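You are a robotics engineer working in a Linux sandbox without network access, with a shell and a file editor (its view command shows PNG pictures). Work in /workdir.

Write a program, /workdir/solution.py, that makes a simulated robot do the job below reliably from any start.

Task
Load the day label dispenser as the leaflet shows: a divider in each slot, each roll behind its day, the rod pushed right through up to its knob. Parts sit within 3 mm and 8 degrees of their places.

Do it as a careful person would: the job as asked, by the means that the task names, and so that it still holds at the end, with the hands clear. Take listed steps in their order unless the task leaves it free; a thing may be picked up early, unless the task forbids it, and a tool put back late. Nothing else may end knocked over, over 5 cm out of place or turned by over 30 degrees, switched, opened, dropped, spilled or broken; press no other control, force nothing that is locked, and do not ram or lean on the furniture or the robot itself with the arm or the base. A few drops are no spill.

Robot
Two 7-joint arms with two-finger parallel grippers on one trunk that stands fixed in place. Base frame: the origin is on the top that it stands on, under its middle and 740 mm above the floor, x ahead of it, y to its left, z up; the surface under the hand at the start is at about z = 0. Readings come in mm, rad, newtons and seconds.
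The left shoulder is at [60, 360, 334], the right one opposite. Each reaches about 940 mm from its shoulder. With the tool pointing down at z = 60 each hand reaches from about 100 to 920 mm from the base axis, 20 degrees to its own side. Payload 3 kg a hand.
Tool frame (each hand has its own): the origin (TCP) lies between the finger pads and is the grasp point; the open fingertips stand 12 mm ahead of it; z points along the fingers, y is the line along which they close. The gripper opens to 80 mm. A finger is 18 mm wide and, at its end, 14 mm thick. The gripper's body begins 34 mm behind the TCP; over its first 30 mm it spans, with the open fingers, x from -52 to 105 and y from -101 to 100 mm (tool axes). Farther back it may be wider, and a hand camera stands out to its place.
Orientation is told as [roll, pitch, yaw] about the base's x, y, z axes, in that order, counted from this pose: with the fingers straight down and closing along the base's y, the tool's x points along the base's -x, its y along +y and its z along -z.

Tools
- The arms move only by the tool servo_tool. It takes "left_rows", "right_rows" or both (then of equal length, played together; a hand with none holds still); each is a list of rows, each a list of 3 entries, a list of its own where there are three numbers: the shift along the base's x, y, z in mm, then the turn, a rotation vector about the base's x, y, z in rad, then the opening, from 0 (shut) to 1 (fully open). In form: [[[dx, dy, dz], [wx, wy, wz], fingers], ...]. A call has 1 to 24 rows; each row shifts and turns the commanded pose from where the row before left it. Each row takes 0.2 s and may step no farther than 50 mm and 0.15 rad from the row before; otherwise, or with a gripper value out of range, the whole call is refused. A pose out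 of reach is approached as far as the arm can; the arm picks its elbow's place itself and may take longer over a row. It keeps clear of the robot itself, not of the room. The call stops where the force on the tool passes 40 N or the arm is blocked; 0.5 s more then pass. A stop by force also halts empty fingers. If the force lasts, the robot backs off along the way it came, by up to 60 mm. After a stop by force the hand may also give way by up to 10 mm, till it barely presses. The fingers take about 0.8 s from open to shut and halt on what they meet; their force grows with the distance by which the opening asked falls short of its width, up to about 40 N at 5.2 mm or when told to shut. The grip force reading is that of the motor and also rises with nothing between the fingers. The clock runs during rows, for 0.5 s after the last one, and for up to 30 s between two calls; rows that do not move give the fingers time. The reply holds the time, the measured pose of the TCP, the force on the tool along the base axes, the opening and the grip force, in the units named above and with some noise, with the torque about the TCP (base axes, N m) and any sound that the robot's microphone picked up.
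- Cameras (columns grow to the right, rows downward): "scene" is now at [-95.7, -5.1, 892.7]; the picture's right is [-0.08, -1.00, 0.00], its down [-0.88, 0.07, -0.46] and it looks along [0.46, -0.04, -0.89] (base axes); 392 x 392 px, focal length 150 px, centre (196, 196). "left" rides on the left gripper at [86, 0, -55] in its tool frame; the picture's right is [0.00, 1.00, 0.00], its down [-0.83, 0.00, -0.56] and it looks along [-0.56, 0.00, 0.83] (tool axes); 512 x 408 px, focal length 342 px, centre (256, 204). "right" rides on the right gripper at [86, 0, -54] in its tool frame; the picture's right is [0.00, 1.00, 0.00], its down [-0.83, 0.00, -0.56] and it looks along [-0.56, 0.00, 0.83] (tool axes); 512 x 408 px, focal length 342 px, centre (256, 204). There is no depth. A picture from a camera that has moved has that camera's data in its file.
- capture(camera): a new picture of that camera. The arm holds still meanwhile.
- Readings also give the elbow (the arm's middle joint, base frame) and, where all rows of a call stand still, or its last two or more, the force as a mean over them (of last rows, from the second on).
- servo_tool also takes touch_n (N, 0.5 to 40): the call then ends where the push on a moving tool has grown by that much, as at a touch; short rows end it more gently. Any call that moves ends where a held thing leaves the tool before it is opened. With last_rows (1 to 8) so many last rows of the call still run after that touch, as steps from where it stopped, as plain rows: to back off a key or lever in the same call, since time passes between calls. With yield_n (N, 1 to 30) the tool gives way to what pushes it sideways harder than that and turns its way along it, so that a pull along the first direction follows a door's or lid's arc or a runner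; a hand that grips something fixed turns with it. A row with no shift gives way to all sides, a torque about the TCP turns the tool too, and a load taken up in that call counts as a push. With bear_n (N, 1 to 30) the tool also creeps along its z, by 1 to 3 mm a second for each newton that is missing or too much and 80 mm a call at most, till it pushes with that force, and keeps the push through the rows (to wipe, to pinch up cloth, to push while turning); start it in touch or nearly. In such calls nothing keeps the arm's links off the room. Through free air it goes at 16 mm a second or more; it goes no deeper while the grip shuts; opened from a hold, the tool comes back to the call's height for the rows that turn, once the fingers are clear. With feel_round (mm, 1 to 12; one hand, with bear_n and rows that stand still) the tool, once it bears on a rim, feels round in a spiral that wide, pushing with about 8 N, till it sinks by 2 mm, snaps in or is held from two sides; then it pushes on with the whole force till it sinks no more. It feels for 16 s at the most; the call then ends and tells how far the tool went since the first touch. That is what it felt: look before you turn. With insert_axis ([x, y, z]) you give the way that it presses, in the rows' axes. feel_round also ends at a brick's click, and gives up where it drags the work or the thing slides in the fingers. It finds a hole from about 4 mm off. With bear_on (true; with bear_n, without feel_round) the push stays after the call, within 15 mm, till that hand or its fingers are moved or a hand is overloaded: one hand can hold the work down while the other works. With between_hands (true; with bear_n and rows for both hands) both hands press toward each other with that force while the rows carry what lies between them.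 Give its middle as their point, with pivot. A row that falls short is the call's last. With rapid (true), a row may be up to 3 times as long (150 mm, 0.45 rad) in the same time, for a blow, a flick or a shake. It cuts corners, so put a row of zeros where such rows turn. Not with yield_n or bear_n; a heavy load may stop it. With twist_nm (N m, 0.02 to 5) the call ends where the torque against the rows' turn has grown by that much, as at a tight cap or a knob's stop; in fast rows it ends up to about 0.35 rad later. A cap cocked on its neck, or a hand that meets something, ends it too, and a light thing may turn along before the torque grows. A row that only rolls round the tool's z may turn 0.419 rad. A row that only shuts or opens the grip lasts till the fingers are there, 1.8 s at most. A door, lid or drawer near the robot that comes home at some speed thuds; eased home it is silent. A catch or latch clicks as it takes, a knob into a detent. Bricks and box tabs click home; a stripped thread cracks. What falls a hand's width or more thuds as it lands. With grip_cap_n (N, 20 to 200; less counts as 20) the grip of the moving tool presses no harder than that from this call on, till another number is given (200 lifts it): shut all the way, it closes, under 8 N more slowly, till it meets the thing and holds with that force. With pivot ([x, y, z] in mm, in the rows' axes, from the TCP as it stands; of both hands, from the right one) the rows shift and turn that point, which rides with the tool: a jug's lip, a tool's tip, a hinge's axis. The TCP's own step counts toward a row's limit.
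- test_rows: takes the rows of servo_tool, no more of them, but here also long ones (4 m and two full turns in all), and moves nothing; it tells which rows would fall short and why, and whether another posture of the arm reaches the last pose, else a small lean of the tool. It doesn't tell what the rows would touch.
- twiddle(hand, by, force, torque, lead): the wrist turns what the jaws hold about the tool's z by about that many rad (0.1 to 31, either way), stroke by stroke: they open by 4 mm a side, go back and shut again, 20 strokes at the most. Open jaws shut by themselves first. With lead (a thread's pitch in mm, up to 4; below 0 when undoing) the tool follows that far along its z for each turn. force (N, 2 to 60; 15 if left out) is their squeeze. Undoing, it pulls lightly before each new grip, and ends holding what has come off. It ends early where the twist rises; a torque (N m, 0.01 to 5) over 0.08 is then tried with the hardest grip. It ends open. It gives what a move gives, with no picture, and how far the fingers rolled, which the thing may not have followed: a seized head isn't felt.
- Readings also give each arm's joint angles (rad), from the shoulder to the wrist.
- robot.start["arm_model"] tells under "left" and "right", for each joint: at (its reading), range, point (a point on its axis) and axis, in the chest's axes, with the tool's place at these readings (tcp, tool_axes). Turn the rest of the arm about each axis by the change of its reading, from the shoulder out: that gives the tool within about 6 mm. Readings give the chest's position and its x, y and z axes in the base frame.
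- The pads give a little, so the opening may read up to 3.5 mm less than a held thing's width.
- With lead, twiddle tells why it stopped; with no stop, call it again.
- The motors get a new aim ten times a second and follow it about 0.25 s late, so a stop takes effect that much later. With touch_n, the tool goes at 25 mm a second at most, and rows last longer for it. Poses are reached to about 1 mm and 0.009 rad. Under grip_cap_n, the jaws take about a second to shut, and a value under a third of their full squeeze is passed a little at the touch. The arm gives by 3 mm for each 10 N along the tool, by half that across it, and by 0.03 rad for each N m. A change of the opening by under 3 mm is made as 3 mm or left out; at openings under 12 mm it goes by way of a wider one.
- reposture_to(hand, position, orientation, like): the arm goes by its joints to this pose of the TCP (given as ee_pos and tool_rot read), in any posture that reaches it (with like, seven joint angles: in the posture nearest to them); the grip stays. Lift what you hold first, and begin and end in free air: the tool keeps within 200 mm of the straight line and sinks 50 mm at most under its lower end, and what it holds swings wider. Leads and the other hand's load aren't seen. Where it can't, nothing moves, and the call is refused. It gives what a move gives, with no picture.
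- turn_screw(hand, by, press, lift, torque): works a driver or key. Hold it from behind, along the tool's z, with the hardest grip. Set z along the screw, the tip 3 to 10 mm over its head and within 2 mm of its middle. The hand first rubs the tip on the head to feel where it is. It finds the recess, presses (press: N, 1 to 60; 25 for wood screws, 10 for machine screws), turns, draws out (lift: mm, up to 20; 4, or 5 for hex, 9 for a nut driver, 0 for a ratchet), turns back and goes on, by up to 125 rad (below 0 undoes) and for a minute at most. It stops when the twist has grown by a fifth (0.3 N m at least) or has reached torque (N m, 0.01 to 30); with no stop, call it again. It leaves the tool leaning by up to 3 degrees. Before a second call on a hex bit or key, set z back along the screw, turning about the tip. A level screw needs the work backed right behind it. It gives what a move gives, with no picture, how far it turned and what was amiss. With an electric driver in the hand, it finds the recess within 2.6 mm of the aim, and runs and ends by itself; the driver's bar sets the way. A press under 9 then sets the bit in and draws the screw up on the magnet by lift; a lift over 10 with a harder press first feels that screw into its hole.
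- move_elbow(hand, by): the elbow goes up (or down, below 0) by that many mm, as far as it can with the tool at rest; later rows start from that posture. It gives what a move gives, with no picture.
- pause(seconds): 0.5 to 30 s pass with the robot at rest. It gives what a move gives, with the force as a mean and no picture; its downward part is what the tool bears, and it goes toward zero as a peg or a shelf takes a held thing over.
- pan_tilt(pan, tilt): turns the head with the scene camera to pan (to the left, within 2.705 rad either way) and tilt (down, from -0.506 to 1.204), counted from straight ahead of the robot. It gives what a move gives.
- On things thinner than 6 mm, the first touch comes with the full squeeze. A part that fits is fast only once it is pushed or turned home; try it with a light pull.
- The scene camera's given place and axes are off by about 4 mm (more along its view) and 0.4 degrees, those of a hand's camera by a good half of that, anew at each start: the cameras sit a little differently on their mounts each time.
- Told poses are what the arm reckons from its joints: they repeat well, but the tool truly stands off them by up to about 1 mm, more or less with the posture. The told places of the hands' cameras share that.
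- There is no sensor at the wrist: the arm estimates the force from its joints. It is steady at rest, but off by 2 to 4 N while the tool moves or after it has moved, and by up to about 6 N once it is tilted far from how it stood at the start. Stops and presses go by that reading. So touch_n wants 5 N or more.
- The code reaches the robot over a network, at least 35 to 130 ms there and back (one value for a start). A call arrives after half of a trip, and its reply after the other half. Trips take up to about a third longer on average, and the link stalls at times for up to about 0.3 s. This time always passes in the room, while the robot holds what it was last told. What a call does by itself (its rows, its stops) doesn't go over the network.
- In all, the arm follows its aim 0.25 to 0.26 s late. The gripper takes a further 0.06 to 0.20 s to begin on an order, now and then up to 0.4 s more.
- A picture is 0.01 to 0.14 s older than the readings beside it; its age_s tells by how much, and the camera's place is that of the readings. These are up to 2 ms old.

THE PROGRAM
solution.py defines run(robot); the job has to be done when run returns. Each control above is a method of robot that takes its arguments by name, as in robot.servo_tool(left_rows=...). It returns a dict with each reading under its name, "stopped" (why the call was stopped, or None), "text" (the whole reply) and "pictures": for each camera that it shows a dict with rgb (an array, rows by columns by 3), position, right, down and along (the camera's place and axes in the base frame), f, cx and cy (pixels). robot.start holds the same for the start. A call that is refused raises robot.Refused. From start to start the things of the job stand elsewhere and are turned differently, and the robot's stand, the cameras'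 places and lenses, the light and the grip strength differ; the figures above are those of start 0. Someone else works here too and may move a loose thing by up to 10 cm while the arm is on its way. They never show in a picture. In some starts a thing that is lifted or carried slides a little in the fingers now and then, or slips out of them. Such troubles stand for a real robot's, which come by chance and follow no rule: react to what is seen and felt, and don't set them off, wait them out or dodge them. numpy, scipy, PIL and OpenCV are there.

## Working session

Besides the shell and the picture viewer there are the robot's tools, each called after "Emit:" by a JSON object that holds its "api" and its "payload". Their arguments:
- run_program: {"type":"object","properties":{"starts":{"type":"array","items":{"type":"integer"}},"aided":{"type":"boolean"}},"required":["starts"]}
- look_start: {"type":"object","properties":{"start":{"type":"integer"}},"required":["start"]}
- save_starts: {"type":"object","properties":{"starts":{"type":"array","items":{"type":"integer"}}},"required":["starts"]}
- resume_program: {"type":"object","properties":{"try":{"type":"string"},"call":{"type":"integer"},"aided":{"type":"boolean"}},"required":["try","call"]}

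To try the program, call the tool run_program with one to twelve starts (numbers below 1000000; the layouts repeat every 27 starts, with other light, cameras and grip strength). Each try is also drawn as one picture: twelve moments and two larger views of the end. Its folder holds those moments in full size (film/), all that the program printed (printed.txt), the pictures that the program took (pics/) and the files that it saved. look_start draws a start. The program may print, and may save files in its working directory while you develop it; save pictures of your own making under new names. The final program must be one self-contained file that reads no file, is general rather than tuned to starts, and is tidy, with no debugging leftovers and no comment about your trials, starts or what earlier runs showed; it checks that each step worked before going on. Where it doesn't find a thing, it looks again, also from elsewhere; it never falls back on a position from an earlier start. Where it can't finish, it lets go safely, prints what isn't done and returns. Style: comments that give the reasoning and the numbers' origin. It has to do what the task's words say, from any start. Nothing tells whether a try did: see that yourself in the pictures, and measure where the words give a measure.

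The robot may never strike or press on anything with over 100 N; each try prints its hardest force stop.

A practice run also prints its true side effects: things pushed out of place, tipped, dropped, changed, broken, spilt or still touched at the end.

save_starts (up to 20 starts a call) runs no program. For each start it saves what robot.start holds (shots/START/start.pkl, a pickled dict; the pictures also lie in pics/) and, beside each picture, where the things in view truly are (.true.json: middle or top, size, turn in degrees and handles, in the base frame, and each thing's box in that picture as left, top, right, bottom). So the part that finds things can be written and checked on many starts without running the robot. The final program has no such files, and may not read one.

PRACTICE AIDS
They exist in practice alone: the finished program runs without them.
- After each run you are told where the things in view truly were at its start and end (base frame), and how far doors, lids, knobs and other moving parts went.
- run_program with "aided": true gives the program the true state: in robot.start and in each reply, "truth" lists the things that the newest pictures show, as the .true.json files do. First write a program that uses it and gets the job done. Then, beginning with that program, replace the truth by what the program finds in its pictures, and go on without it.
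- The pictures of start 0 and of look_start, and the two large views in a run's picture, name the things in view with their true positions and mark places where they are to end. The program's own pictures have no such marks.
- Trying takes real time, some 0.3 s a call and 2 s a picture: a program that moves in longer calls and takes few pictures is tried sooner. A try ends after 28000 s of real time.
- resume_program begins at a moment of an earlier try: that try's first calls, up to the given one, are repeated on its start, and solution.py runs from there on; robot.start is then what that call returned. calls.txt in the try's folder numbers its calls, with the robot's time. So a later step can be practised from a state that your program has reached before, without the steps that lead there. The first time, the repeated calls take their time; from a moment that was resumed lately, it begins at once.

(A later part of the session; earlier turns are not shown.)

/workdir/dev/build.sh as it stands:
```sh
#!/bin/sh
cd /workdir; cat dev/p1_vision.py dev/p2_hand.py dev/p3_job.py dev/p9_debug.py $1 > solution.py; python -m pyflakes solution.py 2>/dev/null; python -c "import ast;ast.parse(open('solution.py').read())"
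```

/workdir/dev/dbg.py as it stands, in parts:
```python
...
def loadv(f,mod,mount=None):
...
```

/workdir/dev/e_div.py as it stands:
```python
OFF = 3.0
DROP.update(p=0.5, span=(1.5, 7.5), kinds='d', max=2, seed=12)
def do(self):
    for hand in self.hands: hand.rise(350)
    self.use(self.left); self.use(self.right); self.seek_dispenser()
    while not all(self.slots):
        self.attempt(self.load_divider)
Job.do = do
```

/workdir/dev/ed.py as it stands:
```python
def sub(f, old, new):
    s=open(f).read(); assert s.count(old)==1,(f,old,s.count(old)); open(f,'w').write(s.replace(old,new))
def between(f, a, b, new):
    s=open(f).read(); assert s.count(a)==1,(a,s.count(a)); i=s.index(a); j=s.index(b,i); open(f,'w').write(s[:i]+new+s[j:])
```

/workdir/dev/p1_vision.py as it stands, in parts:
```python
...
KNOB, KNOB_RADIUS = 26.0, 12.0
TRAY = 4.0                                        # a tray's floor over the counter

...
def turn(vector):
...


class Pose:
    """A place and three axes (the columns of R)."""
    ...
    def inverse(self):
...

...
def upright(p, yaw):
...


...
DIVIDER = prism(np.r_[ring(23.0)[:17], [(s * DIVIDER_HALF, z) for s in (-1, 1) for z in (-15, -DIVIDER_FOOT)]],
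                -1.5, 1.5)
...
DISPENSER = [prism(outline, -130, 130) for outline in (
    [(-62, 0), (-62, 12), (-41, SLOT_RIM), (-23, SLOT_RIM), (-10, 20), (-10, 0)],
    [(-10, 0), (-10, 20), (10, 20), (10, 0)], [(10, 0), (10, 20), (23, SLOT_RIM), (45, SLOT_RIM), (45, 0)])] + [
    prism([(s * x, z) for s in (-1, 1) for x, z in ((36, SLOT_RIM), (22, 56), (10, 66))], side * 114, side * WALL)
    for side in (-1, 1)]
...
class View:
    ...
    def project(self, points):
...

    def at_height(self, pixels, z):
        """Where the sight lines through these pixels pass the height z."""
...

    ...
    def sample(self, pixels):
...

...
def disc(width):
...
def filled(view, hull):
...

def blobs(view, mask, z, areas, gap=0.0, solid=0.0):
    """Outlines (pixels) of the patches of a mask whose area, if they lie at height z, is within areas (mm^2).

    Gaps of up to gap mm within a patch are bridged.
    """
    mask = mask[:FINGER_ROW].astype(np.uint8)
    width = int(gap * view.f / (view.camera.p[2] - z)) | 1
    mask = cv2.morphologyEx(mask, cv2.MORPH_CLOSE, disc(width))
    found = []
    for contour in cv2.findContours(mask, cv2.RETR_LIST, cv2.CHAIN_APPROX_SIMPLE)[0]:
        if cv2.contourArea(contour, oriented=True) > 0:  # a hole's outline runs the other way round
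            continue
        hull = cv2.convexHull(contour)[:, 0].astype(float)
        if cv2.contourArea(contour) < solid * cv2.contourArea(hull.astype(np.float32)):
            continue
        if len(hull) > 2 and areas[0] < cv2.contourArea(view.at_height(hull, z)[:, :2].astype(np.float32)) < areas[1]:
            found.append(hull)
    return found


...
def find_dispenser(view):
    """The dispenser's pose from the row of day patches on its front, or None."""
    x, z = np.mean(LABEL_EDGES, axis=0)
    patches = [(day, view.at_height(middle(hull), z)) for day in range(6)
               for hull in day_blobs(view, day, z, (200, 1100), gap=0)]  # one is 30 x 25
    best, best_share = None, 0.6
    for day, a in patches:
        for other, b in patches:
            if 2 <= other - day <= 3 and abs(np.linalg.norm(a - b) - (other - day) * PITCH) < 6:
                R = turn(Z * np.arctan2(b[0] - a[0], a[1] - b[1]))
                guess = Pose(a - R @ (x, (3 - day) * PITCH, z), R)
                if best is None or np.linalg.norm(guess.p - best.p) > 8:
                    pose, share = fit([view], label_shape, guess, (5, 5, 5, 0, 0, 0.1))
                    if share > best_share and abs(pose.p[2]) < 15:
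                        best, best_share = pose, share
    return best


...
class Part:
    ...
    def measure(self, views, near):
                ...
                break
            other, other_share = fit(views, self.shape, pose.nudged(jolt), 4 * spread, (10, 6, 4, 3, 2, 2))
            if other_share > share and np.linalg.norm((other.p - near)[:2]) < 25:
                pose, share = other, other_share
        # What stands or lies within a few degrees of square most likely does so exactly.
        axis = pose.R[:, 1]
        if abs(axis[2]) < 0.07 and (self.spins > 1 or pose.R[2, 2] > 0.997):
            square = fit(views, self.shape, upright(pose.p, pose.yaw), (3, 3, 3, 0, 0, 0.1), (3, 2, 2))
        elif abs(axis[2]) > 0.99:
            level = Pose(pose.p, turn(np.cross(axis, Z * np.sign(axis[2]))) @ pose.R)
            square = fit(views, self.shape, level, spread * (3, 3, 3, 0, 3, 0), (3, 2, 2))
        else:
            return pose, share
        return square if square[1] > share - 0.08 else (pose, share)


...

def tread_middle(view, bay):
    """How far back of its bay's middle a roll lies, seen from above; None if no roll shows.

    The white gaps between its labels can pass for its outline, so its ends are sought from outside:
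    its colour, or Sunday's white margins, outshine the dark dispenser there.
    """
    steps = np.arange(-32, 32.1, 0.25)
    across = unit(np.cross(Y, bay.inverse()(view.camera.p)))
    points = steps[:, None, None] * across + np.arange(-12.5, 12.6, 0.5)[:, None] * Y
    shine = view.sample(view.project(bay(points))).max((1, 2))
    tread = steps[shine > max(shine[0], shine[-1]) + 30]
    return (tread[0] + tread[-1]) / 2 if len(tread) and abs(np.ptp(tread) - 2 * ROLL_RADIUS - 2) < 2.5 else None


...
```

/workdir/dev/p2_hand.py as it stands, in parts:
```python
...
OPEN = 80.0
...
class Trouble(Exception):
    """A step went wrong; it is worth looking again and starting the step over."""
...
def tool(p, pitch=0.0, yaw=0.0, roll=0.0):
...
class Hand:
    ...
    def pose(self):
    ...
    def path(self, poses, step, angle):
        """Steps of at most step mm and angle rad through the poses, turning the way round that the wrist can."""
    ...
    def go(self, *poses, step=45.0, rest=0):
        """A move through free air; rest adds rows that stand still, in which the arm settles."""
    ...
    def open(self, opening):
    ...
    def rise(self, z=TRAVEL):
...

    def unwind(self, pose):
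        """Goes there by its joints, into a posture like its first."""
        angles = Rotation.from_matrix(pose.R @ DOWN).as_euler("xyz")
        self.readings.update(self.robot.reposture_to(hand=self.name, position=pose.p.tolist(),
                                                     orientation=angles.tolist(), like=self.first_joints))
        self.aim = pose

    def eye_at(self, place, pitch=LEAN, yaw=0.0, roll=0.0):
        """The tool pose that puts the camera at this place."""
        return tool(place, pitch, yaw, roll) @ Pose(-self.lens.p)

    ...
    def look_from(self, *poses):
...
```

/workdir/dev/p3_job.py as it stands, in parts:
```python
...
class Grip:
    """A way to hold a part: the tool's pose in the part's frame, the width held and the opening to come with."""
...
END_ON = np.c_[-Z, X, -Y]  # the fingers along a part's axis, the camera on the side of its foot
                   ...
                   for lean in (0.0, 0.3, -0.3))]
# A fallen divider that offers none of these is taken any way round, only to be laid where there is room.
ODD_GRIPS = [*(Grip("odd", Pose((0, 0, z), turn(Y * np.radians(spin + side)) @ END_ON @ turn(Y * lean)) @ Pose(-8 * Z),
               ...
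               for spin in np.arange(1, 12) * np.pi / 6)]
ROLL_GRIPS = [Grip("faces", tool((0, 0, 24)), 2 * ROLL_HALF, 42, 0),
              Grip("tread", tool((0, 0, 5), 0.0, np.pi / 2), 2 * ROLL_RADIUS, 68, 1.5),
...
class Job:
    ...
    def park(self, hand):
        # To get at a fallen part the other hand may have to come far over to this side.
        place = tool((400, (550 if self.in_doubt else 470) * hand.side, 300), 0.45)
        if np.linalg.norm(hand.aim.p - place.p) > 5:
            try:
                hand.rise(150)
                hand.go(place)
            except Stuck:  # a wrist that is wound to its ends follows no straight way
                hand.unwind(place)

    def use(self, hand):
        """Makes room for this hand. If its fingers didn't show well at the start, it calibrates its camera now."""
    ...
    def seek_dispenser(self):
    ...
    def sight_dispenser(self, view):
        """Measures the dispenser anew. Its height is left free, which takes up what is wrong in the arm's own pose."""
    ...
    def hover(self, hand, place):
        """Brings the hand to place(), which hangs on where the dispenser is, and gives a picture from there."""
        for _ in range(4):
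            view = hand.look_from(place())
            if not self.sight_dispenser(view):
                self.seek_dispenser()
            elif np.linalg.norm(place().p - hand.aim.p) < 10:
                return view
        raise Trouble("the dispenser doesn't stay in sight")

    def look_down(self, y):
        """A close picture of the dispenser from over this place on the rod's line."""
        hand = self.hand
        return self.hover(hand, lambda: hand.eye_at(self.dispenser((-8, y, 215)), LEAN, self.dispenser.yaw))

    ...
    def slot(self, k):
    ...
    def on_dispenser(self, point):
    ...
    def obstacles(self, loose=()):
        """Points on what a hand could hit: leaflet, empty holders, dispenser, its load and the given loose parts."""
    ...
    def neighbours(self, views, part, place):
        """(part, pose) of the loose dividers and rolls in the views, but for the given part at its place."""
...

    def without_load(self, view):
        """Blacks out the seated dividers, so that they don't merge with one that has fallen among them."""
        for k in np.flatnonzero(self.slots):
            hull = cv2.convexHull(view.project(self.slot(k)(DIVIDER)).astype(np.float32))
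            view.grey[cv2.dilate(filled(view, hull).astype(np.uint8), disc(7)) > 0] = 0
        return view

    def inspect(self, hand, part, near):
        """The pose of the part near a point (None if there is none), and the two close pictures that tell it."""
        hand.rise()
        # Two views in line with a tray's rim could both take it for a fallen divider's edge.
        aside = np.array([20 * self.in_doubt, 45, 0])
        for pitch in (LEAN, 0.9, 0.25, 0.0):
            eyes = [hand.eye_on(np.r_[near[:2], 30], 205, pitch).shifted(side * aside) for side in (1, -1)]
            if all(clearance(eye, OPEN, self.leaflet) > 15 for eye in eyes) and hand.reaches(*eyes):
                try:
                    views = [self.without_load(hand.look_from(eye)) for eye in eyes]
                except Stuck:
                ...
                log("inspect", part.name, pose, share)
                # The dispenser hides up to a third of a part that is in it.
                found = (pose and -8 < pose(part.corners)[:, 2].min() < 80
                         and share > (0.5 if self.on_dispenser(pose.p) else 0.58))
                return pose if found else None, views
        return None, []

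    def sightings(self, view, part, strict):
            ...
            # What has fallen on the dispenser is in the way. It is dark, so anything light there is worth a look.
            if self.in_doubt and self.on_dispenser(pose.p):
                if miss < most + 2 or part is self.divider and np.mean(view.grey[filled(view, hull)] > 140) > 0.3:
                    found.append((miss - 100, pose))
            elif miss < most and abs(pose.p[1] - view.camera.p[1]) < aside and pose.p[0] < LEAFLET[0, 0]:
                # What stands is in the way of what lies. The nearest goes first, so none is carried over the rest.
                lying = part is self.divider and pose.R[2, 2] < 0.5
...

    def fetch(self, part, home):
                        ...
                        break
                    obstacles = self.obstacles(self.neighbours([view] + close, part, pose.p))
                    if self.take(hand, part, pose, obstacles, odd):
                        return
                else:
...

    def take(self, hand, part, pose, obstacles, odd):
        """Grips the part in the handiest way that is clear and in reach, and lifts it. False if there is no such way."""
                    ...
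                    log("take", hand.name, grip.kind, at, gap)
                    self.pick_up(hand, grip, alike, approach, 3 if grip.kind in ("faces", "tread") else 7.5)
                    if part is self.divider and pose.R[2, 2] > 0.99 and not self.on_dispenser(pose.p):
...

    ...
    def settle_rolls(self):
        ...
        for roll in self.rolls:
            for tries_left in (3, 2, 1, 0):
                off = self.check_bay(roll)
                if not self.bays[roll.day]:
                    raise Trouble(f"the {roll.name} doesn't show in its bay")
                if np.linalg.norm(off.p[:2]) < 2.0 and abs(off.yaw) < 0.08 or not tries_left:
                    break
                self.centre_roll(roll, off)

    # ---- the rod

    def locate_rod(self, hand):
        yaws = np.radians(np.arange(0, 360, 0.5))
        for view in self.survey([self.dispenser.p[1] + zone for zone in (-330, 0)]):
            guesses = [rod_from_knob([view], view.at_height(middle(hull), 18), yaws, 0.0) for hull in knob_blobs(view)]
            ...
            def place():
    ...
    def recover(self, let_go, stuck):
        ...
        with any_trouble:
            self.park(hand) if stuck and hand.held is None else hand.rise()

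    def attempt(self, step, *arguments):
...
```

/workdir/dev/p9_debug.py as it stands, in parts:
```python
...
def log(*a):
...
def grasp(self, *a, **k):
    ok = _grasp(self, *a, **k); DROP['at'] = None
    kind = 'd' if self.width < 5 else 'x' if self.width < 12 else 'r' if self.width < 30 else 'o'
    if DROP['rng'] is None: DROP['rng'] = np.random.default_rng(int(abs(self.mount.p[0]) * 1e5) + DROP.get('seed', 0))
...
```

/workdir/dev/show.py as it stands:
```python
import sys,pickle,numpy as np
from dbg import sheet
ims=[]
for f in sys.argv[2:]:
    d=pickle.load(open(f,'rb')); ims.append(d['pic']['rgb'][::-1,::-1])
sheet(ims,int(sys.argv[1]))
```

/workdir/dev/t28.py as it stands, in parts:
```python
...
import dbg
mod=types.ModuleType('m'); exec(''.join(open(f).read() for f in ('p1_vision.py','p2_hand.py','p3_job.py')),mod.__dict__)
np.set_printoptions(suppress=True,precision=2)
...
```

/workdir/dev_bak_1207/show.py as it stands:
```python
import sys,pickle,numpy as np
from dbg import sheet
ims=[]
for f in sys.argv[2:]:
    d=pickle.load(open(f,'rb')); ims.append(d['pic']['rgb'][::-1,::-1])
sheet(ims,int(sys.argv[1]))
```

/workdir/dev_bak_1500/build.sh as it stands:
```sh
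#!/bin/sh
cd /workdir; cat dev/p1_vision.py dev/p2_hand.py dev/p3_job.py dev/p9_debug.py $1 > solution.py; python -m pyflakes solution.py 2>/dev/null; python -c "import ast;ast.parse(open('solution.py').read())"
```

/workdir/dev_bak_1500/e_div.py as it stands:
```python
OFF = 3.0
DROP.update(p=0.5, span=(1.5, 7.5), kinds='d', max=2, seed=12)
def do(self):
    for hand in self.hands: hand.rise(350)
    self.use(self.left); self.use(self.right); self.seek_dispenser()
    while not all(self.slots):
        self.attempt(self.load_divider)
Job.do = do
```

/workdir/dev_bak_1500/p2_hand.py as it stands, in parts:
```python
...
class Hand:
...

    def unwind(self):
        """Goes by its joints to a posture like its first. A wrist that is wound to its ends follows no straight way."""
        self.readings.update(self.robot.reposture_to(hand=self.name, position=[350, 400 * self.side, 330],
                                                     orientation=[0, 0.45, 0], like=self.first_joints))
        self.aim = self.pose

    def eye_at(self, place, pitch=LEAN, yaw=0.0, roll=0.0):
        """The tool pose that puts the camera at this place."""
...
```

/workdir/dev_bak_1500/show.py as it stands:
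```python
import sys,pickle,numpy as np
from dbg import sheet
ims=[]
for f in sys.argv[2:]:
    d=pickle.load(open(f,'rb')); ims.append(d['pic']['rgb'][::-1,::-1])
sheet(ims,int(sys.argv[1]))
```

View /tmp/a.png

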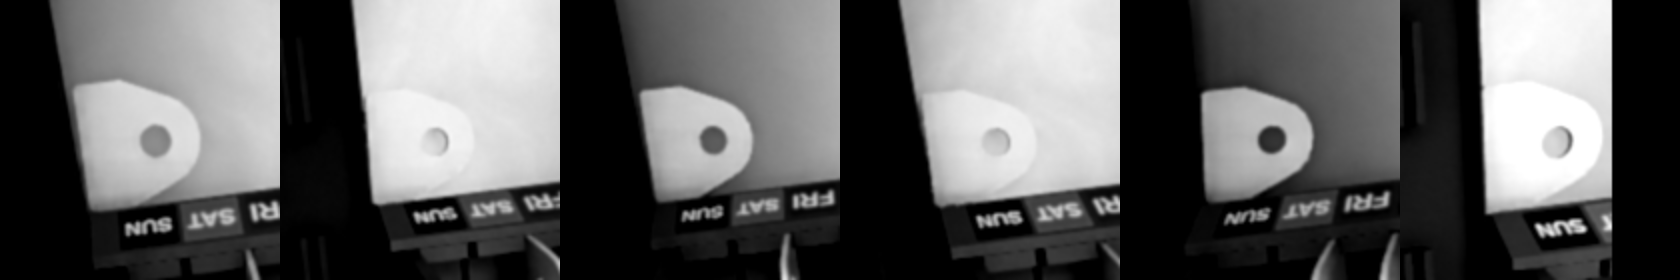

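```bash
cd /workdir/dev; python - <<'E'
from ed import *
sub('p1_vision.py','elif abs(axis[2]) > 0.99:','elif abs(axis[2]) > 0.97:')
sub('p1_vision.py','TRAY = 4.0                                        # a tray\'s floor over the counter','TRAY, TRAY_RIM = 4.0, 12.0                        # a tray\'s floor and rim over the counter')
sub('p1_vision.py','best, best_share = None, 0.6','best, best_share = None, 0.5')
sub('p1_vision.py','''def blobs(view, mask''','''def silhouette(view, corners):
    """The pixels that a convex body covers, and 3 more all round."""
    hull = cv2.convexHull(view.project(corners).astype(np.float32))
    return cv2.dilate(filled(view, hull).astype(np.uint8), disc(7)) > 0


def blobs(view, mask''')
sub('p1_vision.py','''def tread_middle(''','''def black_tray_rim(view, dispenser):
    """Points on the rim of the dividers' tray, if it is in the picture. The dispenser may look as dark."""
    dark = (view.grey < 80) & ~silhouette(view, dispenser(np.concatenate(DISPENSER)))
    points = [np.zeros((0, 3))]
    for hull in blobs(view, dark, TRAY_RIM, (20000, 100000), solid=0.7):
        corners = cv2.boxPoints(cv2.minAreaRect(view.at_height(hull, TRAY_RIM)[:, :2].astype(np.float32)))
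        rim = np.linspace(corners, np.roll(corners, 1, axis=0), 80).reshape(-1, 2)
        points += [np.c_[rim, np.full(len(rim), z)] for z in (TRAY, TRAY_RIM)]
    return np.concatenate(points)


def tread_middle(''')
between('p2_hand.py','    def unwind(self','    def eye_at(self,','''    def unwind(self):
        """Goes by its joints to a posture like its first. An arm that is wound to its ends follows no straight way."""
        self.readings.update(self.robot.reposture_to(hand=self.name, position=[350, 420 * self.side, 350],
                                                     orientation=[0, 0.45, 0], like=self.first_joints))
        self.aim = self.pose

''')
sub('p3_job.py','''            except Stuck:  # a wrist that is wound to its ends follows no straight way
                hand.unwind(place)
''','''            except Stuck:
                hand.unwind()
                hand.go(place)
''')
sub('p3_job.py','''            self.park(hand) if stuck and hand.held is None else hand.rise()
''','''            hand.rise()
        with any_trouble:
            if stuck and hand.held is None:
                self.park(hand)
                hand.unwind()
''')
between('p3_job.py','# A fallen divider that offers none','ROLL_GRIPS = [','''

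def odd_grips():
    """For a fallen divider that offers none of those: any grip that holds, only to lay it where there is room."""
    centre, points = np.array([0, 0, -13.0]), np.linspace(DIVIDER[:, None], DIVIDER, 40).reshape(-1, 3)
    for spin in np.radians(np.arange(0, 360, 15)):
        frame = Pose(centre, turn(Y * spin) @ END_ON)
        across, along, _ = frame.inverse()(points).T
        for aside in (0, -11, 11, -22, 22):
            # The edges that the pads meet there, and 3 to either side: it would slip out of too steep a wedge.
            spans = [along[np.abs(across - aside - shift) < 6] for shift in (0, -3, 3)]
            width, wedge = np.ptp(spans[0]), abs(np.ptp(spans[1]) - np.ptp(spans[2])) / 6
            if width < 73 and wedge < 0.7:
                line = frame @ Pose((aside, spans[0].min() + width / 2, 0))
                for lean in np.arange(-4, 5) * 0.35:
                    yield Grip("odd", line @ Pose(R=turn(Y * lean)) @ Pose(-8 * Z), width, OPEN,
                               10 + abs(aside) / 11 + 2 * wedge + max(width - 66, 0) / 4 + 1.5 * abs(lean))
        yield Grip("odd", Pose(centre, turn(Y * spin)) @ tool((0, 0, 21)), 3, 16, 10)


ODD_GRIPS = list(odd_grips())
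''')
between('p3_job.py','    def without_load(','    def inspect(','''    def without_load(self, view):
        """Blacks out the seated dividers, so that they don't merge with one that has fallen among them."""
        for k in np.flatnonzero(self.slots):
            view.grey[silhouette(view, self.slot(k)(DIVIDER))] = 0
        return view

''')
sub('p3_job.py','''        # Two views in line with a tray's rim could both take it for a fallen divider's edge.
        aside = np.array([20 * self.in_doubt, 45, 0])
''','''        # Two views in line with the edge of a tray or the dispenser could both take it for a fallen divider's.
        aside = np.array([35 * self.in_doubt, 45, 0])
''')
sub('p3_job.py','''                # The dispenser hides up to a third of a part that is in it.
                found = (pose and -8 < pose(part.corners)[:, 2].min() < 80
                         and share > (0.5 if self.on_dispenser(pose.p) else 0.58))
                return pose if found else None, views
''','''                if pose is None or not -8 < pose(part.corners)[:, 2].min() < 60:
                    return None, views
                # A slot or bay hides up to a third of a part. Stray edges give two thirds of a divider seen edge-on.
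                fallen = part is self.divider and abs(pose.R[1, 1]) < 0.8
                return pose if share > (0.7 if fallen else 0.5 if self.on_dispenser(pose.p) else 0.58) else None, views
''')
sub('p3_job.py','''            if self.in_doubt and self.on_dispenser(pose.p):
                if miss < most + 2 or part is self.divider and np.mean(view.grey[filled(view, hull)] > 140) > 0.3:
                    found.append((miss - 100, pose))
''','''            if self.in_doubt and self.on_dispenser(pose.p):
                light = part is self.divider and np.mean(view.grey[filled(view, hull)] > 140) > 0.3
                if miss < most or light and self.dispenser.inverse()(pose.p)[0] > -36:  # behind the days' white print
                    found.append((miss - 100, pose))
''')
sub('p3_job.py','''                    obstacles = self.obstacles(self.neighbours([view] + close, part, pose.p))
                    if self.take(hand, part, pose, obstacles, odd):
''','''                    obstacles = self.obstacles(self.neighbours([view] + close, part, pose.p))
                    if self.take(hand, part, pose, np.r_[obstacles, black_tray_rim(view, self.dispenser)], odd):
''')
sub('p3_job.py','''3 if grip.kind in ("faces", "tread") else 7.5)''','''4.8 if grip.opening == OPEN else 7.5 if grip.kind == "end-on" else 3)''')
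between('p3_job.py','        for _ in range(4):\n            view = hand.look_from(place())','    def look_down(','''        for tries_left in (3, 2, 1, 0):
            view = hand.look_from(place())
            if self.sight_dispenser(view):
                if np.linalg.norm(place().p - hand.aim.p) < 10:
                    return view
            elif tries_left:
                self.seek_dispenser()
            elif self.in_doubt:  # it has just been found from above, so a fallen part hides its patches here
                view.dispenser = self.dispenser
                return view
        raise Trouble("the dispenser doesn't stay in sight")

''')
sub('p9_debug.py',"    kind = 'd' if self.width","    log('closed', self.width)\n    kind = 'd' if self.width")
E
cd ..; python - <<'E'
import sys,types,numpy as np,glob,cv2,time
sys.path.insert(0,'dev')
import dbg
t=time.time()
mod=types.ModuleType('m'); exec(''.join(open('dev/'+f).read() for f in ('p1_vision.py','p2_hand.py','p3_job.py')),mod.__dict__)
print(time.time()-t,len(mod.ODD_GRIPS))
np.set_printoptions(suppress=True,precision=1)
for r in sorted(glob.glob('runs/04[02]_*')):
    n=0
    for f in sorted(glob.glob(r+'/v0[0-9]?.pkl')):
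        v=dbg.loadv(f,mod)
        D=[t for t in v.d['truth'] or [] if 'label dispenser' in t['name']]
        if v.camera.p[2]<380 or not D: continue
        P=mod.upright(np.array(D[0]['centre'])*(1,1,0),np.radians(D[0]['yaw']+90))@mod.Pose((8.9,0,0))
        p=mod.black_tray_rim(v,P); n+=1
        if n<3: print(r[5:],v.camera.p[1].round(),len(p), *( (p.min(0)[:2],p.max(0)[:2]) if len(p) else ()),end=' | ')
    print()
E
```

```text
0.31987595558166504 528
040_start10 -59.0 640 [ 156.  -383.2] [ 483.5 -238.3] | 040_start10 -350.0 640 [ 160.7 -535.2] [ 478.2 -255.9] | 
040_start11 -63.0 640 [ 162.3 -393.9] [ 482.5 -153.7] | 040_start11 -247.0 640 [ 162.7 -435.8] [ 481.4 -157.1] | 
040_start16 -60.0 640 [ 159.3 -383.8] [ 481.8 -238.1] | 040_start16 -341.0 640 [ 158.2 -540.7] [ 475.9 -255.3] | 
040_start2 -60.0 640 [ 159.8 -389.1] [ 483. -244.] | 040_start2 -359.0 640 [ 155.8 -540.8] [ 479.1 -255.7] | 
040_start25 -60.0 640 [ 159.4 -387. ] [ 484.5 -237.3] | 040_start25 -357.0 640 [ 163.8 -535.3] [ 479.5 -256.5] | 
040_start7 -57.0 640 [ 157.5 -383.4] [ 480.6 -241.9] | 040_start7 -356.0 640 [ 145.8 -543.7] [ 477.  -256.5] | 
042_start0 -62.0 640 [ 160.7 -388. ] [ 478.1 -250.3] | 042_start0 -343.0 640 [ 160.1 -536. ] [ 477.7 -256.2] | 
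042_start1 -59.0 640 [ 155.7 -383.3] [ 481.1 -240.1] | 042_start1 -344.0 640 [ 160.  -534.2] [ 475.4 -255.2] | 
042_start12 -62.0 640 [ 158.3 -387.5] [ 480.5 -246.4] | 042_start12 -340.0 640 [ 160.8 -535.5] [ 477.5 -256. ] | 
042_start15 -60.0 640 [ 162.9 -384.6] [ 480.9 -151.2] | 042_start15 -266.0 640 [ 162.3 -434.9] [ 479.1 -154.3] | 
042_start17 -59.0 640 [ 154.7 -387.3] [ 484.7 -238.6] | 042_start17 -349.0 640 [ 159.5 -535.3] [ 478.8 -255.4] | 
042_start3 -58.0 640 [ 159.4 -386.8] [ 479.8 -243.6] | 042_start3 -346.0 0 | 
042_start4 -59.0 640 [ 160.1 -385.8] [ 480.6 -240.7] | 042_start4 -362.0 640 [ 163.1 -535. ] [ 475.9 -256.2] | 
042_start6 -59.0 640 [ 157.9 -386.4] [ 479.7 -243.4] | 042_start6 -350.0 640 [ 162.  -536.9] [ 476.1 -257.3] | 
```

```bash
cd /workdir/dev; python - <<'E'
from ed import *
between('p1_vision.py','def black_tray_rim(','def tread_middle(','''def black_tray_rim(view, dispenser):
    """Points on the rim of the dividers' tray, as far as it is in the picture. The dispenser may look as dark."""
    apart = ~silhouette(view, dispenser(np.concatenate(DISPENSER)))
    hulls = [hull for level in (75, 95, 115)
             for hull in blobs(view, (view.grey < level) & apart, TRAY_RIM, (20000, 100000), solid=0.8)]
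    if not hulls:
        return np.zeros((0, 3))
    corners = view.at_height(hulls[0], TRAY_RIM)
    rim = np.linspace(corners, np.roll(corners, 1, axis=0), 60).reshape(-1, 3)
    return np.r_[rim, rim - Z * (TRAY_RIM - TRAY)]


''')
E
cd ..; python - <<'E'
import sys,types,numpy as np,glob,cv2,time
sys.path.insert(0,'dev')
import dbg
mod=types.ModuleType('m'); exec(''.join(open('dev/'+f).read() for f in ('p1_vision.py','p2_hand.py','p3_job.py')),mod.__dict__)
np.set_printoptions(suppress=True,precision=0)
for r in sorted(glob.glob('runs/04[02]_*')):
    n=0; print(r[5:],end=' ')
    for f in sorted(glob.glob(r+'/v0[0-9]?.pkl')):
        v=dbg.loadv(f,mod)
        D=[t for t in v.d['truth'] or [] if 'label dispenser' in t['name']]
        if v.camera.p[2]<380 or not D: continue
        P=mod.upright(np.array(D[0]['centre'])*(1,1,0),np.radians(D[0]['yaw']+90))@mod.Pose((8.9,0,0))
        p=mod.black_tray_rim(v,P); n+=1
        if n<3: print(len(p), *( (p.min(0)[:2],p.max(0)[:2], np.percentile(v.sample(v.project(np.array([[[300.,y,4] for y in np.linspace(p[:,1].min()+20,p[:,1].max()-20,9)]]))).mean(2),50).round()) if len(p) else ()),end=' | ')
    print()
E
```

```text
040_start10 1800 [ 160. -383.] [ 478. -247.] 43.0 | 3000 [ 161. -535.] [ 478. -256.] 57.0 | 
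040_start11 1920 [ 162. -394.] [ 482. -154.] 49.0 | 3120 [ 163. -435.] [ 481. -157.] 58.0 | 
040_start16 1440 [ 163. -384.] [ 477. -248.] 47.0 | 2520 [ 162. -538.] [ 476. -255.] 59.0 | 
040_start2 1680 [ 162. -389.] [ 480. -248.] 48.0 | 2640 [ 159. -538.] [ 479. -256.] 57.0 | 
040_start25 1680 [ 164. -387.] [ 479. -246.] 44.0 | 2640 [ 164. -535.] [ 480. -257.] 60.0 | 
040_start7 1680 [ 160. -383.] [ 477. -251.] 46.0 | 2520 [ 151. -540.] [ 477. -257.] 59.0 | 
042_start0 1920 [ 161. -388.] [ 478. -251.] 46.0 | 2640 [ 161. -536.] [ 478. -257.] 61.0 | 
042_start1 1800 [ 159. -383.] [ 477. -248.] 44.0 | 2520 [ 160. -534.] [ 475. -255.] 61.0 | 
042_start12 2040 [ 160. -388.] [ 478. -251.] 45.0 | 2520 [ 161. -535.] [ 478. -256.] 57.0 | 
042_start15 1680 [ 163. -385.] [ 480. -152.] 55.0 | 3120 [ 163. -434.] [ 479. -155.] 69.0 | 
042_start17 2040 [ 159. -387.] [ 479. -250.] 45.0 | 2880 [ 160. -535.] [ 479. -256.] 58.0 | 
042_start3 1920 [ 161. -387.] [ 477. -251.] 45.0 | 2400 [ 155. -542.] [ 477. -257.] 56.0 | 
042_start4 1680 [ 164. -386.] [ 476. -249.] 43.0 | 3240 [ 163. -535.] [ 476. -257.] 60.0 | 
042_start6 1800 [ 161. -386.] [ 476. -251.] 44.0 | 3000 [ 162. -536.] [ 476. -257.] 61.0 | 
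```

```bash
cd /workdir; cat >> dev/p9_debug.py <<'E'
def print(*a): log('PRINT', *a)
E
sh dev/build.sh dev/e_div.py
```

```text
(no output)
```

Emit:
{"api": "run_program", "payload": {"starts": [0,1,3,4,6], "aided": true}}

```text
start 0: the program ran to its end; ended at 1441 s after 779 calls; force stops 0; side effects: none; picture: runs/044_start0/film.png
truly, at the start (base frame, mm): day label dispenser middle [375.0, -80.0, 33.0], turned -88.0 degrees; monday label roll middle [351.0, 199.0, 31.0], turned -90.0 degrees; tuesday label roll middle [226.0, 187.0, 31.0], turned -90.0 degrees; wednesday label roll middle [225.0, 303.0, 31.0], turned -90.0 degrees; thursday label roll middle [351.0, 137.0, 31.0], turned -90.0 degrees; friday label roll middle [226.0, 245.0, 31.0], turned -90.0 degrees; saturday label roll middle [351.0, 261.0, 31.0], turned -90.0 degrees; sunday label roll middle [226.0, 129.0, 31.0], turned -90.0 degrees; roll divider middle [232.0, -345.0, 36.0], turned -90.0 degrees; roll divider middle [232.0, -395.0, 36.0], turned -90.0 degrees; roll divider middle [347.0, -395.0, 36.0], turned -90.0 degrees; dispenser rod middle [327.0, -470.0, 18.0], turned 180.0 degrees; day label leaflet middle [597.0, -90.0, 133.0], turned -90.0 degrees; black divider tray middle [327.0, -395.0, 10.0], turned -90.0 degrees; white roll tray middle [321.0, 216.0, 6.0], turned -90.0 degrees
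truly, at the end (base frame, mm): day label dispenser middle [375.0, -80.0, 33.0], turned -88.0 degrees; monday label roll middle [351.0, 199.0, 31.0], turned -90.0 degrees; tuesday label roll middle [226.0, 187.0, 31.0], turned -90.0 degrees; wednesday label roll middle [225.0, 303.0, 31.0], turned -90.0 degrees; thursday label roll middle [351.0, 137.0, 31.0], turned -90.0 degrees; friday label roll middle [226.0, 245.0, 31.0], turned -90.0 degrees; saturday label roll middle [351.0, 261.0, 31.0], turned -90.0 degrees; sunday label roll middle [226.0, 129.0, 31.0], turned -90.0 degrees; roll divider middle [382.0, -64.0, 37.0], turned -88.0 degrees; roll divider middle [232.0, -396.0, 36.0], turned -90.0 degrees; roll divider middle [382.0, -31.0, 37.0], turned -88.0 degrees; roll divider middle [380.0, -132.0, 27.0], turned 2.0 degrees; roll divider middle [387.0, -97.0, 50.0], turned -88.0 degrees; dispenser rod middle [327.0, -471.0, 18.0], turned 180.0 degrees; black divider tray middle [327.0, -396.0, 10.0], turned -90.0 degrees

start 1: the program ran to its end; ended at 2662 s after 2536 calls; force stops 0; side effects: none; picture: runs/044_start1/film.png
truly, at the start (base frame, mm): day label dispenser middle [333.0, -83.0, 33.0], turned -99.0 degrees; monday label roll middle [357.0, 198.0, 31.0], turned -90.0 degrees; tuesday label roll middle [232.0, 186.0, 31.0], turned -90.0 degrees; wednesday label roll middle [232.0, 302.0, 31.0], turned -90.0 degrees; thursday label roll middle [357.0, 136.0, 31.0], turned -90.0 degrees; friday label roll middle [232.0, 244.0, 31.0], turned -90.0 degrees; saturday label roll middle [357.0, 260.0, 31.0], turned -90.0 degrees; sunday label roll middle [232.0, 128.0, 31.0], turned -90.0 degrees; roll divider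 middle [232.0, -295.0, 36.0], turned -90.0 degrees; roll divider middle [232.0, -345.0, 36.0], turned -90.0 degrees; roll divider middle [232.0, -395.0, 36.0], turned -90.0 degrees; roll divider middle [347.0, -295.0, 36.0], turned -90.0 degrees; roll divider middle [347.0, -345.0, 36.0], turned -90.0 degrees; roll divider middle [347.0, -395.0, 36.0], turned -90.0 degrees; dispenser rod middle [327.0, -470.0, 18.0], turned -180.0 degrees; day label leaflet middle [597.0, -90.0, 133.0], turned -90.0 degrees
truly, at the end (base frame, mm): day label dispenser middle [333.0, -81.0, 33.0], turned -99.0 degrees; monday label roll middle [357.0, 198.0, 31.0], turned -90.0 degrees; tuesday label roll middle [232.0, 186.0, 31.0], turned -90.0 degrees; wednesday label roll middle [232.0, 302.0, 31.0], turned -90.0 degrees; thursday label roll middle [357.0, 136.0, 31.0], turned -90.0 degrees; friday label roll middle [232.0, 244.0, 31.0], turned -90.0 degrees; saturday label roll middle [357.0, 260.0, 31.0], turned -90.0 degrees; sunday label roll middle [232.0, 128.0, 31.0], turned -90.0 degrees; roll divider middle [355.0, 0.0, 37.0], turned -99.0 degrees; roll divider middle [344.0, -66.0, 37.0], turned -99.0 degrees; roll divider middle [344.0, -76.0, 57.0], turned -100.0 degrees; roll divider middle [355.0, -12.0, 54.0], turned -104.0 degrees; roll divider middle [350.0, -33.0, 37.0], turned -99.0 degrees; roll divider middle [338.0, -98.0, 37.0], turned -99.0 degrees; dispenser rod middle [327.0, -470.0, 18.0], turned 180.0 degrees; black divider tray middle [327.0, -395.0, 10.0], turned -90.0 degrees

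start 3: the program ran to its end; ended at 489 s after 374 calls; force stops 1, the hardest at 40 N; side effects: none; picture: runs/044_start3/film.png
truly, at the start (base frame, mm): day label dispenser middle [324.0, -90.0, 33.0], turned -72.0 degrees; monday label roll middle [357.0, 198.0, 31.0], turned -90.0 degrees; tuesday label roll middle [232.0, 186.0, 31.0], turned -90.0 degrees; wednesday label roll middle [232.0, 302.0, 31.0], turned -90.0 degrees; thursday label roll middle [357.0, 136.0, 31.0], turned -90.0 degrees; friday label roll middle [232.0, 244.0, 31.0], turned -90.0 degrees; saturday label roll middle [357.0, 260.0, 31.0], turned -90.0 degrees; sunday label roll middle [232.0, 128.0, 31.0], turned -90.0 degrees; roll divider middle [232.0, -295.0, 36.0], turned -90.0 degrees; roll divider middle [232.0, -345.0, 36.0], turned -90.0 degrees; roll divider middle [232.0, -395.0, 36.0], turned -90.0 degrees; roll divider middle [347.0, -345.0, 36.0], turned -90.0 degrees; roll divider middle [347.0, -395.0, 36.0], turned -90.0 degrees; dispenser rod middle [327.0, -470.0, 18.0], turned 180.0 degrees; day label leaflet middle [597.0, -90.0, 133.0], turned -90.0 degrees; white roll tray middle [327.0, 215.0, 6.0], turned -90.0 degrees
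truly, at the end (base frame, mm): day label dispenser middle [324.0, -90.0, 33.0], turned -72.0 degrees; monday label roll middle [357.0, 198.0, 31.0], turned -90.0 degrees; tuesday label roll middle [232.0, 186.0, 31.0], turned -90.0 degrees; wednesday label roll middle [232.0, 302.0, 31.0], turned -90.0 degrees; thursday label roll middle [357.0, 136.0, 31.0], turned -90.0 degrees; friday label roll middle [232.0, 244.0, 31.0], turned -90.0 degrees; saturday label roll middle [357.0, 260.0, 31.0], turned -90.0 degrees; sunday label roll middle [232.0, 128.0, 31.0], turned -90.0 degrees; roll divider middle [306.0, -9.0, 37.0], turned -72.0 degrees; roll divider middle [357.0, -166.0, 37.0], turned 108.0 degrees; roll divider middle [337.0, -104.0, 37.0], turned -72.0 degrees; roll divider middle [317.0, -41.0, 37.0], turned -72.0 degrees; roll divider middle [326.0, -72.0, 37.0], turned -72.0 degrees; roll divider middle [347.0, -135.0, 37.0], turned -72.0 degrees; dispenser rod middle [341.0, -488.0, 18.0], turned 179.0 degrees; black divider tray middle [342.0, -413.0, 10.0], turned -90.0 degrees

start 4: the program ran to its end; ended at 314 s after 242 calls; force stops 0; side effects: none; picture: runs/044_start4/film.png
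truly, at the start (base frame, mm): day label dispenser middle [342.0, -101.0, 33.0], turned -95.0 degrees; monday label roll middle [357.0, 198.0, 31.0], turned -90.0 degrees; tuesday label roll middle [232.0, 186.0, 31.0], turned -90.0 degrees; wednesday label roll middle [232.0, 302.0, 31.0], turned -90.0 degrees; thursday label roll middle [357.0, 136.0, 31.0], turned -90.0 degrees; friday label roll middle [232.0, 244.0, 31.0], turned -90.0 degrees; saturday label roll middle [357.0, 260.0, 31.0], turned -90.0 degrees; sunday label roll middle [232.0, 128.0, 31.0], turned -90.0 degrees; roll divider middle [232.0, -295.0, 36.0], turned -90.0 degrees; roll divider middle [232.0, -345.0, 36.0], turned -90.0 degrees; roll divider middle [347.0, -295.0, 36.0], turned -90.0 degrees; roll divider middle [347.0, -345.0, 36.0], turned -90.0 degrees; roll divider middle [347.0, -395.0, 36.0], turned -90.0 degrees; dispenser rod middle [327.0, -470.0, 18.0], turned 180.0 degrees; day label leaflet middle [597.0, -90.0, 133.0], turned -90.0 degrees; white roll tray middle [327.0, 215.0, 6.0], turned -90.0 degrees
truly, at the end (base frame, mm): day label dispenser middle [342.0, -101.0, 33.0], turned -95.0 degrees; monday label roll middle [357.0, 198.0, 31.0], turned -90.0 degrees; tuesday label roll middle [232.0, 186.0, 31.0], turned -90.0 degrees; wednesday label roll middle [232.0, 302.0, 31.0], turned -90.0 degrees; thursday label roll middle [357.0, 136.0, 31.0], turned -90.0 degrees; friday label roll middle [232.0, 244.0, 31.0], turned -90.0 degrees; saturday label roll middle [357.0, 260.0, 31.0], turned -90.0 degrees; sunday label roll middle [232.0, 128.0, 31.0], turned -90.0 degrees; roll divider middle [358.0, -20.0, 37.0], turned -95.0 degrees; roll divider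 middle [349.0, -119.0, 37.0], turned -95.0 degrees; roll divider middle [344.0, -184.0, 37.0], turned -95.0 degrees; roll divider middle [354.0, -53.0, 37.0], turned -95.0 degrees; roll divider middle [352.0, -86.0, 37.0], turned -95.0 degrees; roll divider middle [346.0, -152.0, 37.0], turned -95.0 degrees; dispenser rod middle [327.0, -470.0, 18.0], turned -180.0 degrees; black divider tray middle [327.0, -395.0, 10.0], turned -90.0 degrees

start 6: the program ran to its end; ended at 259 s after 218 calls; force stops 0; side effects: none; picture: runs/044_start6/film.png
truly, at the start (base frame, mm): day label dispenser middle [291.0, -86.0, 33.0], turned -105.0 degrees; monday label roll middle [357.0, 198.0, 31.0], turned -90.0 degrees; tuesday label roll middle [232.0, 186.0, 31.0], turned -90.0 degrees; wednesday label roll middle [232.0, 302.0, 31.0], turned -90.0 degrees; thursday label roll middle [357.0, 136.0, 31.0], turned -90.0 degrees; friday label roll middle [232.0, 244.0, 31.0], turned -90.0 degrees; saturday label roll middle [357.0, 260.0, 31.0], turned -90.0 degrees; sunday label roll middle [232.0, 128.0, 31.0], turned -90.0 degrees; roll divider middle [232.0, -345.0, 36.0], turned -90.0 degrees; dispenser rod middle [327.0, -470.0, 18.0], turned -180.0 degrees; day label leaflet middle [598.0, -75.0, 133.0], turned -90.0 degrees; black divider tray middle [327.0, -395.0, 10.0], turned -90.0 degrees; white roll tray middle [327.0, 215.0, 6.0], turned -90.0 degrees
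truly, at the end (base frame, mm): day label dispenser middle [291.0, -86.0, 33.0], turned -105.0 degrees; monday label roll middle [357.0, 198.0, 31.0], turned -90.0 degrees; tuesday label roll middle [232.0, 186.0, 31.0], turned -90.0 degrees; wednesday label roll middle [232.0, 302.0, 31.0], turned -90.0 degrees; thursday label roll middle [357.0, 136.0, 31.0], turned -90.0 degrees; friday label roll middle [232.0, 244.0, 31.0], turned -90.0 degrees; saturday label roll middle [357.0, 260.0, 31.0], turned -90.0 degrees; sunday label roll middle [232.0, 128.0, 31.0], turned -90.0 degrees; dispenser rod middle [327.0, -471.0, 18.0], turned 180.0 degrees; black divider tray middle [327.0, -396.0, 10.0], turned -90.0 degrees; white roll tray middle [327.0, 215.0, 6.0], turned -90.0 degrees
```

```bash
cd /workdir; python dev/miss.py runs/044_* | grep -v "r faces at .* tilt 31/0 .*-> ok" | cut -c1-170; grep -H "PRINT Giving\|Traceback" runs/044_*/log.txt | cut -c1-130
```

```text
== runs/044_start0
67 r faces at [ 346 -346   59] tilt 31/0 gap 12.9 | part [ 346 -346   47] slope 90 sh 0.68 felt 1.79 w 2.80 ->  the part slipped out 
== runs/044_start1
42 r faces at [ 346 -294   59] tilt 31/0 gap 13.4 | part [ 346 -294   47] slope 90 sh 0.69 felt 0.75 w 2.60 ->  the part slipped out 
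159 r faces at [ 231 -394   59] tilt 31/0 gap 19.8 | part [ 231 -394   47] slope 90 sh 0.69 felt 0.97 w 2.60 ->  the part slipped out 
198 r faces at [ 347 -394   58] tilt 33/1 gap 20.6 | part [ 346 -394   46] slope 88 sh 0.76 felt 1.21 w 2.80 -> ok
825 l faces at [433  89  60] tilt 22/13 gap 23.7 | part [433  86  48] slope 76 sh 0.71 felt 1.38 w 0.00 ->  the fingers missed th
1565 l faces at [362   0  72] tilt 43/33 gap 0.52 | part [362  -7  63] slope 56 sh 0.67 felt 1.26 w 7.60 ->  the fingers missed th
== runs/044_start3
41 r faces at [ 347 -295   58] tilt 31/0 gap 12.7 | part [ 347 -294   46] slope 89 sh 0.75 felt 1.19 w 2.70 ->  the part slipped out 
72 l odd at [ 181 -201   10] tilt 0/0 gap 5.94 | part [ 190 -200    2] slope 0 sh 0.94 felt 2.42 w 62.40 ->  the divider has to be
102 l end-on at [ 196 -129   10] tilt 0/0 gap 5.91 | part [ 223 -125    2] slope 0 sh 0.91 felt 2.38 w 64.50 w 2.70 -> ok
176 r faces at [ 232 -344   59] tilt 31/0 gap 13.6 | part [ 232 -344   47] slope 90 sh 0.69 felt 1.60 w 2.70 ->  the part slipped out 
277 l odd at [ 265 -299   26] tilt 25/10 gap 4.51 | part [ 255 -296   20] slope 19 sh 0.95 felt 2.02 w 0.00 ->  the fingers missed th
311 l odd at [ 302 -342   20] tilt 12/4 gap 6.18 | part [ 300 -334   11] slope 12 sh 0.96 felt 2.26 w 62.40 ->  the divider has to be
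338 l end-on at [ 213 -146   10] tilt 0/0 gap 4.95 | part [ 211 -118    2] slope 0 sh 0.96 felt 2.35 w 64.50 w 2.70 -> ok
== runs/044_start4
68 r faces at [ 347 -345   59] tilt 31/0 gap 13.3 | part [ 346 -345   47] slope 89 sh 0.77 felt 0.80 w 2.70 ->  the part slipped out 
122 r faces at [ 346 -395   58] tilt 31/0 gap 20.4 | part [ 346 -395   46] slope 90 sh 0.69 felt 0.98 w 2.70 ->  the part slipped out 
175 l end-on at [ 353 -162   41] tilt 0/0 gap -0.8 | part [ 335 -183   33] slope 0 sh 0.97 felt 1.81 w 64.60 w 2.70 -> ok
== runs/044_start6
42 r faces at [ 347 -295   59] tilt 31/0 gap 13.6 | part [ 347 -295   47] slope 90 sh 0.68 felt 0.76 w 2.70 ->  the part slipped out 
95 r faces at [ 347 -345   58] tilt 31/0 gap 11.7 | part [ 347 -345   46] slope 90 sh 0.67 felt 1.66 w 2.70 ->  the part slipped out 
148 r faces at [ 357 -342   59] tilt 31/4 gap 18.1 | part [ 357 -343   47] slope 85 sh 0.82 felt 1.23 w 2.70 -> ok
runs/044_start0/log.txt:[778 1428s] PRINT Giving up: a step failed time after time. Not in place: divider 5, divider 6, Monday rol
runs/044_start1/log.txt:[2534 2658s] PRINT Giving up: a step failed time after time. Not in place: divider 5, divider 6, Monday ro
```

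```bash
cd /workdir; for s in 0 1; do grep "TROUBLE\|INJECTED\|inspect" runs/044_start$s/log.txt | sed 's/  */ /g' | grep -v "\[0\. 0\. \|\[ *-*0\. -*0\. " | cut -c1-90 | head -$((14+s*8)); echo; done; cd dev; python show.py 3 ../runs/044_start0/v$(grep inspect ../runs/044_start0/log.txt | tail -1 | sed 's/\[\([0-9]*\).*/\1/').pkl $(ls ../runs/044_start1/v0[56]?.pkl | sed -n 2p) $(ls ../runs/044_start1/v25??.pkl | head -1)
```

```text
[73 95s] INJECTED DROP at [ 375.3 -104.3 142.2]
[74 96s] TROUBLE the part slipped out of the fingers
[90 110s] inspect divider <[ 364.67 -133.89 36.18] [-66.5 -49.27 79.31]> 0.47
[135 169s] INJECTED DROP at [380.5 -97.3 71.9]
[144 178s] TROUBLE the divider doesn't sit in its slot
[161 194s] inspect divider <[ 394.82 -115.43 -12.48] [-39.61 21.17 -20.29]> 0.44
[166 199s] inspect divider <[ 385.33 -126.53 26.39] [ 58.57 112.03 98.57]> 0.91
[172 211s] inspect divider <[ 386.78 -125.35 25.57] [ 57.71 111.82 98.61]> 0.92
[178 231s] inspect divider <[ 385.35 -126.51 26.36] [ 57.88 112.14 98.3 ]> 0.90
[178 231s] TROUBLE no hand can get at the divider
[193 253s] inspect divider <[ 385.37 -126.5 26.1 ] [ 58.25 111.45 99.07]> 0.86
[199 264s] inspect divider <[ 386.82 -125.46 25.59] [ 57.49 111.26 99.11]> 0.85
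[205 283s] inspect divider <[ 386.36 -117.14 -38.1 ] [ 81.95 45.99 137.53]> 0.43
[210 288s] inspect divider <[ 385.54 -126.33 25.77] [ 57.21 111.87 98.38]> 0.91

[48 60s] INJECTED DROP at [347.8 -34.6 143.6]
[49 61s] TROUBLE the part slipped out of the fingers
[65 73s] inspect divider <[346.77 -13.42 60.77] [-42.22 2.83 0.66]> 0.93
[71 85s] inspect divider <[360.58 -27.81 14.99] [35.81 58.04 22.14]> 0.42
[165 198s] INJECTED DROP at [ 337.3 -100.1 143.1]
[166 199s] TROUBLE the part slipped out of the fingers
[182 211s] inspect divider <[340.04 -75.33 61.41] [ 7.58 61.07 164.9 ]> 0.93
[188 224s] inspect divider <[326.44 -94.96 28.32] [-57.88 3.22 158.1 ]> 0.42
[197 236s] inspect divider <[ 346.22 -394.47 45.75] [-1.04 1.67 -0.11]> 0.76
[256 298s] inspect divider <[188.12 145.02 37.15] [ 20.57 -65.7 102.48]> 0.38
[270 316s] inspect divider <[187.54 162.73 33.71] [-65.18 16.59 56.19]> 0.39
[281 325s] inspect divider None 0.00
[290 332s] inspect divider None 0.00
[300 342s] inspect divider <[ 372.31 -155.89 67.91] [ 8.27 -7.22 79.93]> 0.58
[313 358s] inspect divider None 0.00
[327 373s] inspect divider None 0.00
[330 374s] TROUBLE the divider is nowhere to be seen
[344 386s] inspect divider <[330.29 -84.63 14.74] [-66.53 -15.98 150.9 ]> 0.43
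[349 392s] inspect divider <[ 425.4 0.8 -194.93] [ 26.68 -53.32 -8.19]> 0.00
[354 396s] inspect divider <[345.25 -92.09 13.99] [ 2.83 1.53 170.7 ]> 0.55
[367 413s] inspect divider <[367.09 -16.45 119.89] [ 26.2 32.34 168.08]> 0.33
[372 419s] inspect divider <[282.61 128.14 -94.15] [-41.07 0.52 1.63]> 0.18
```

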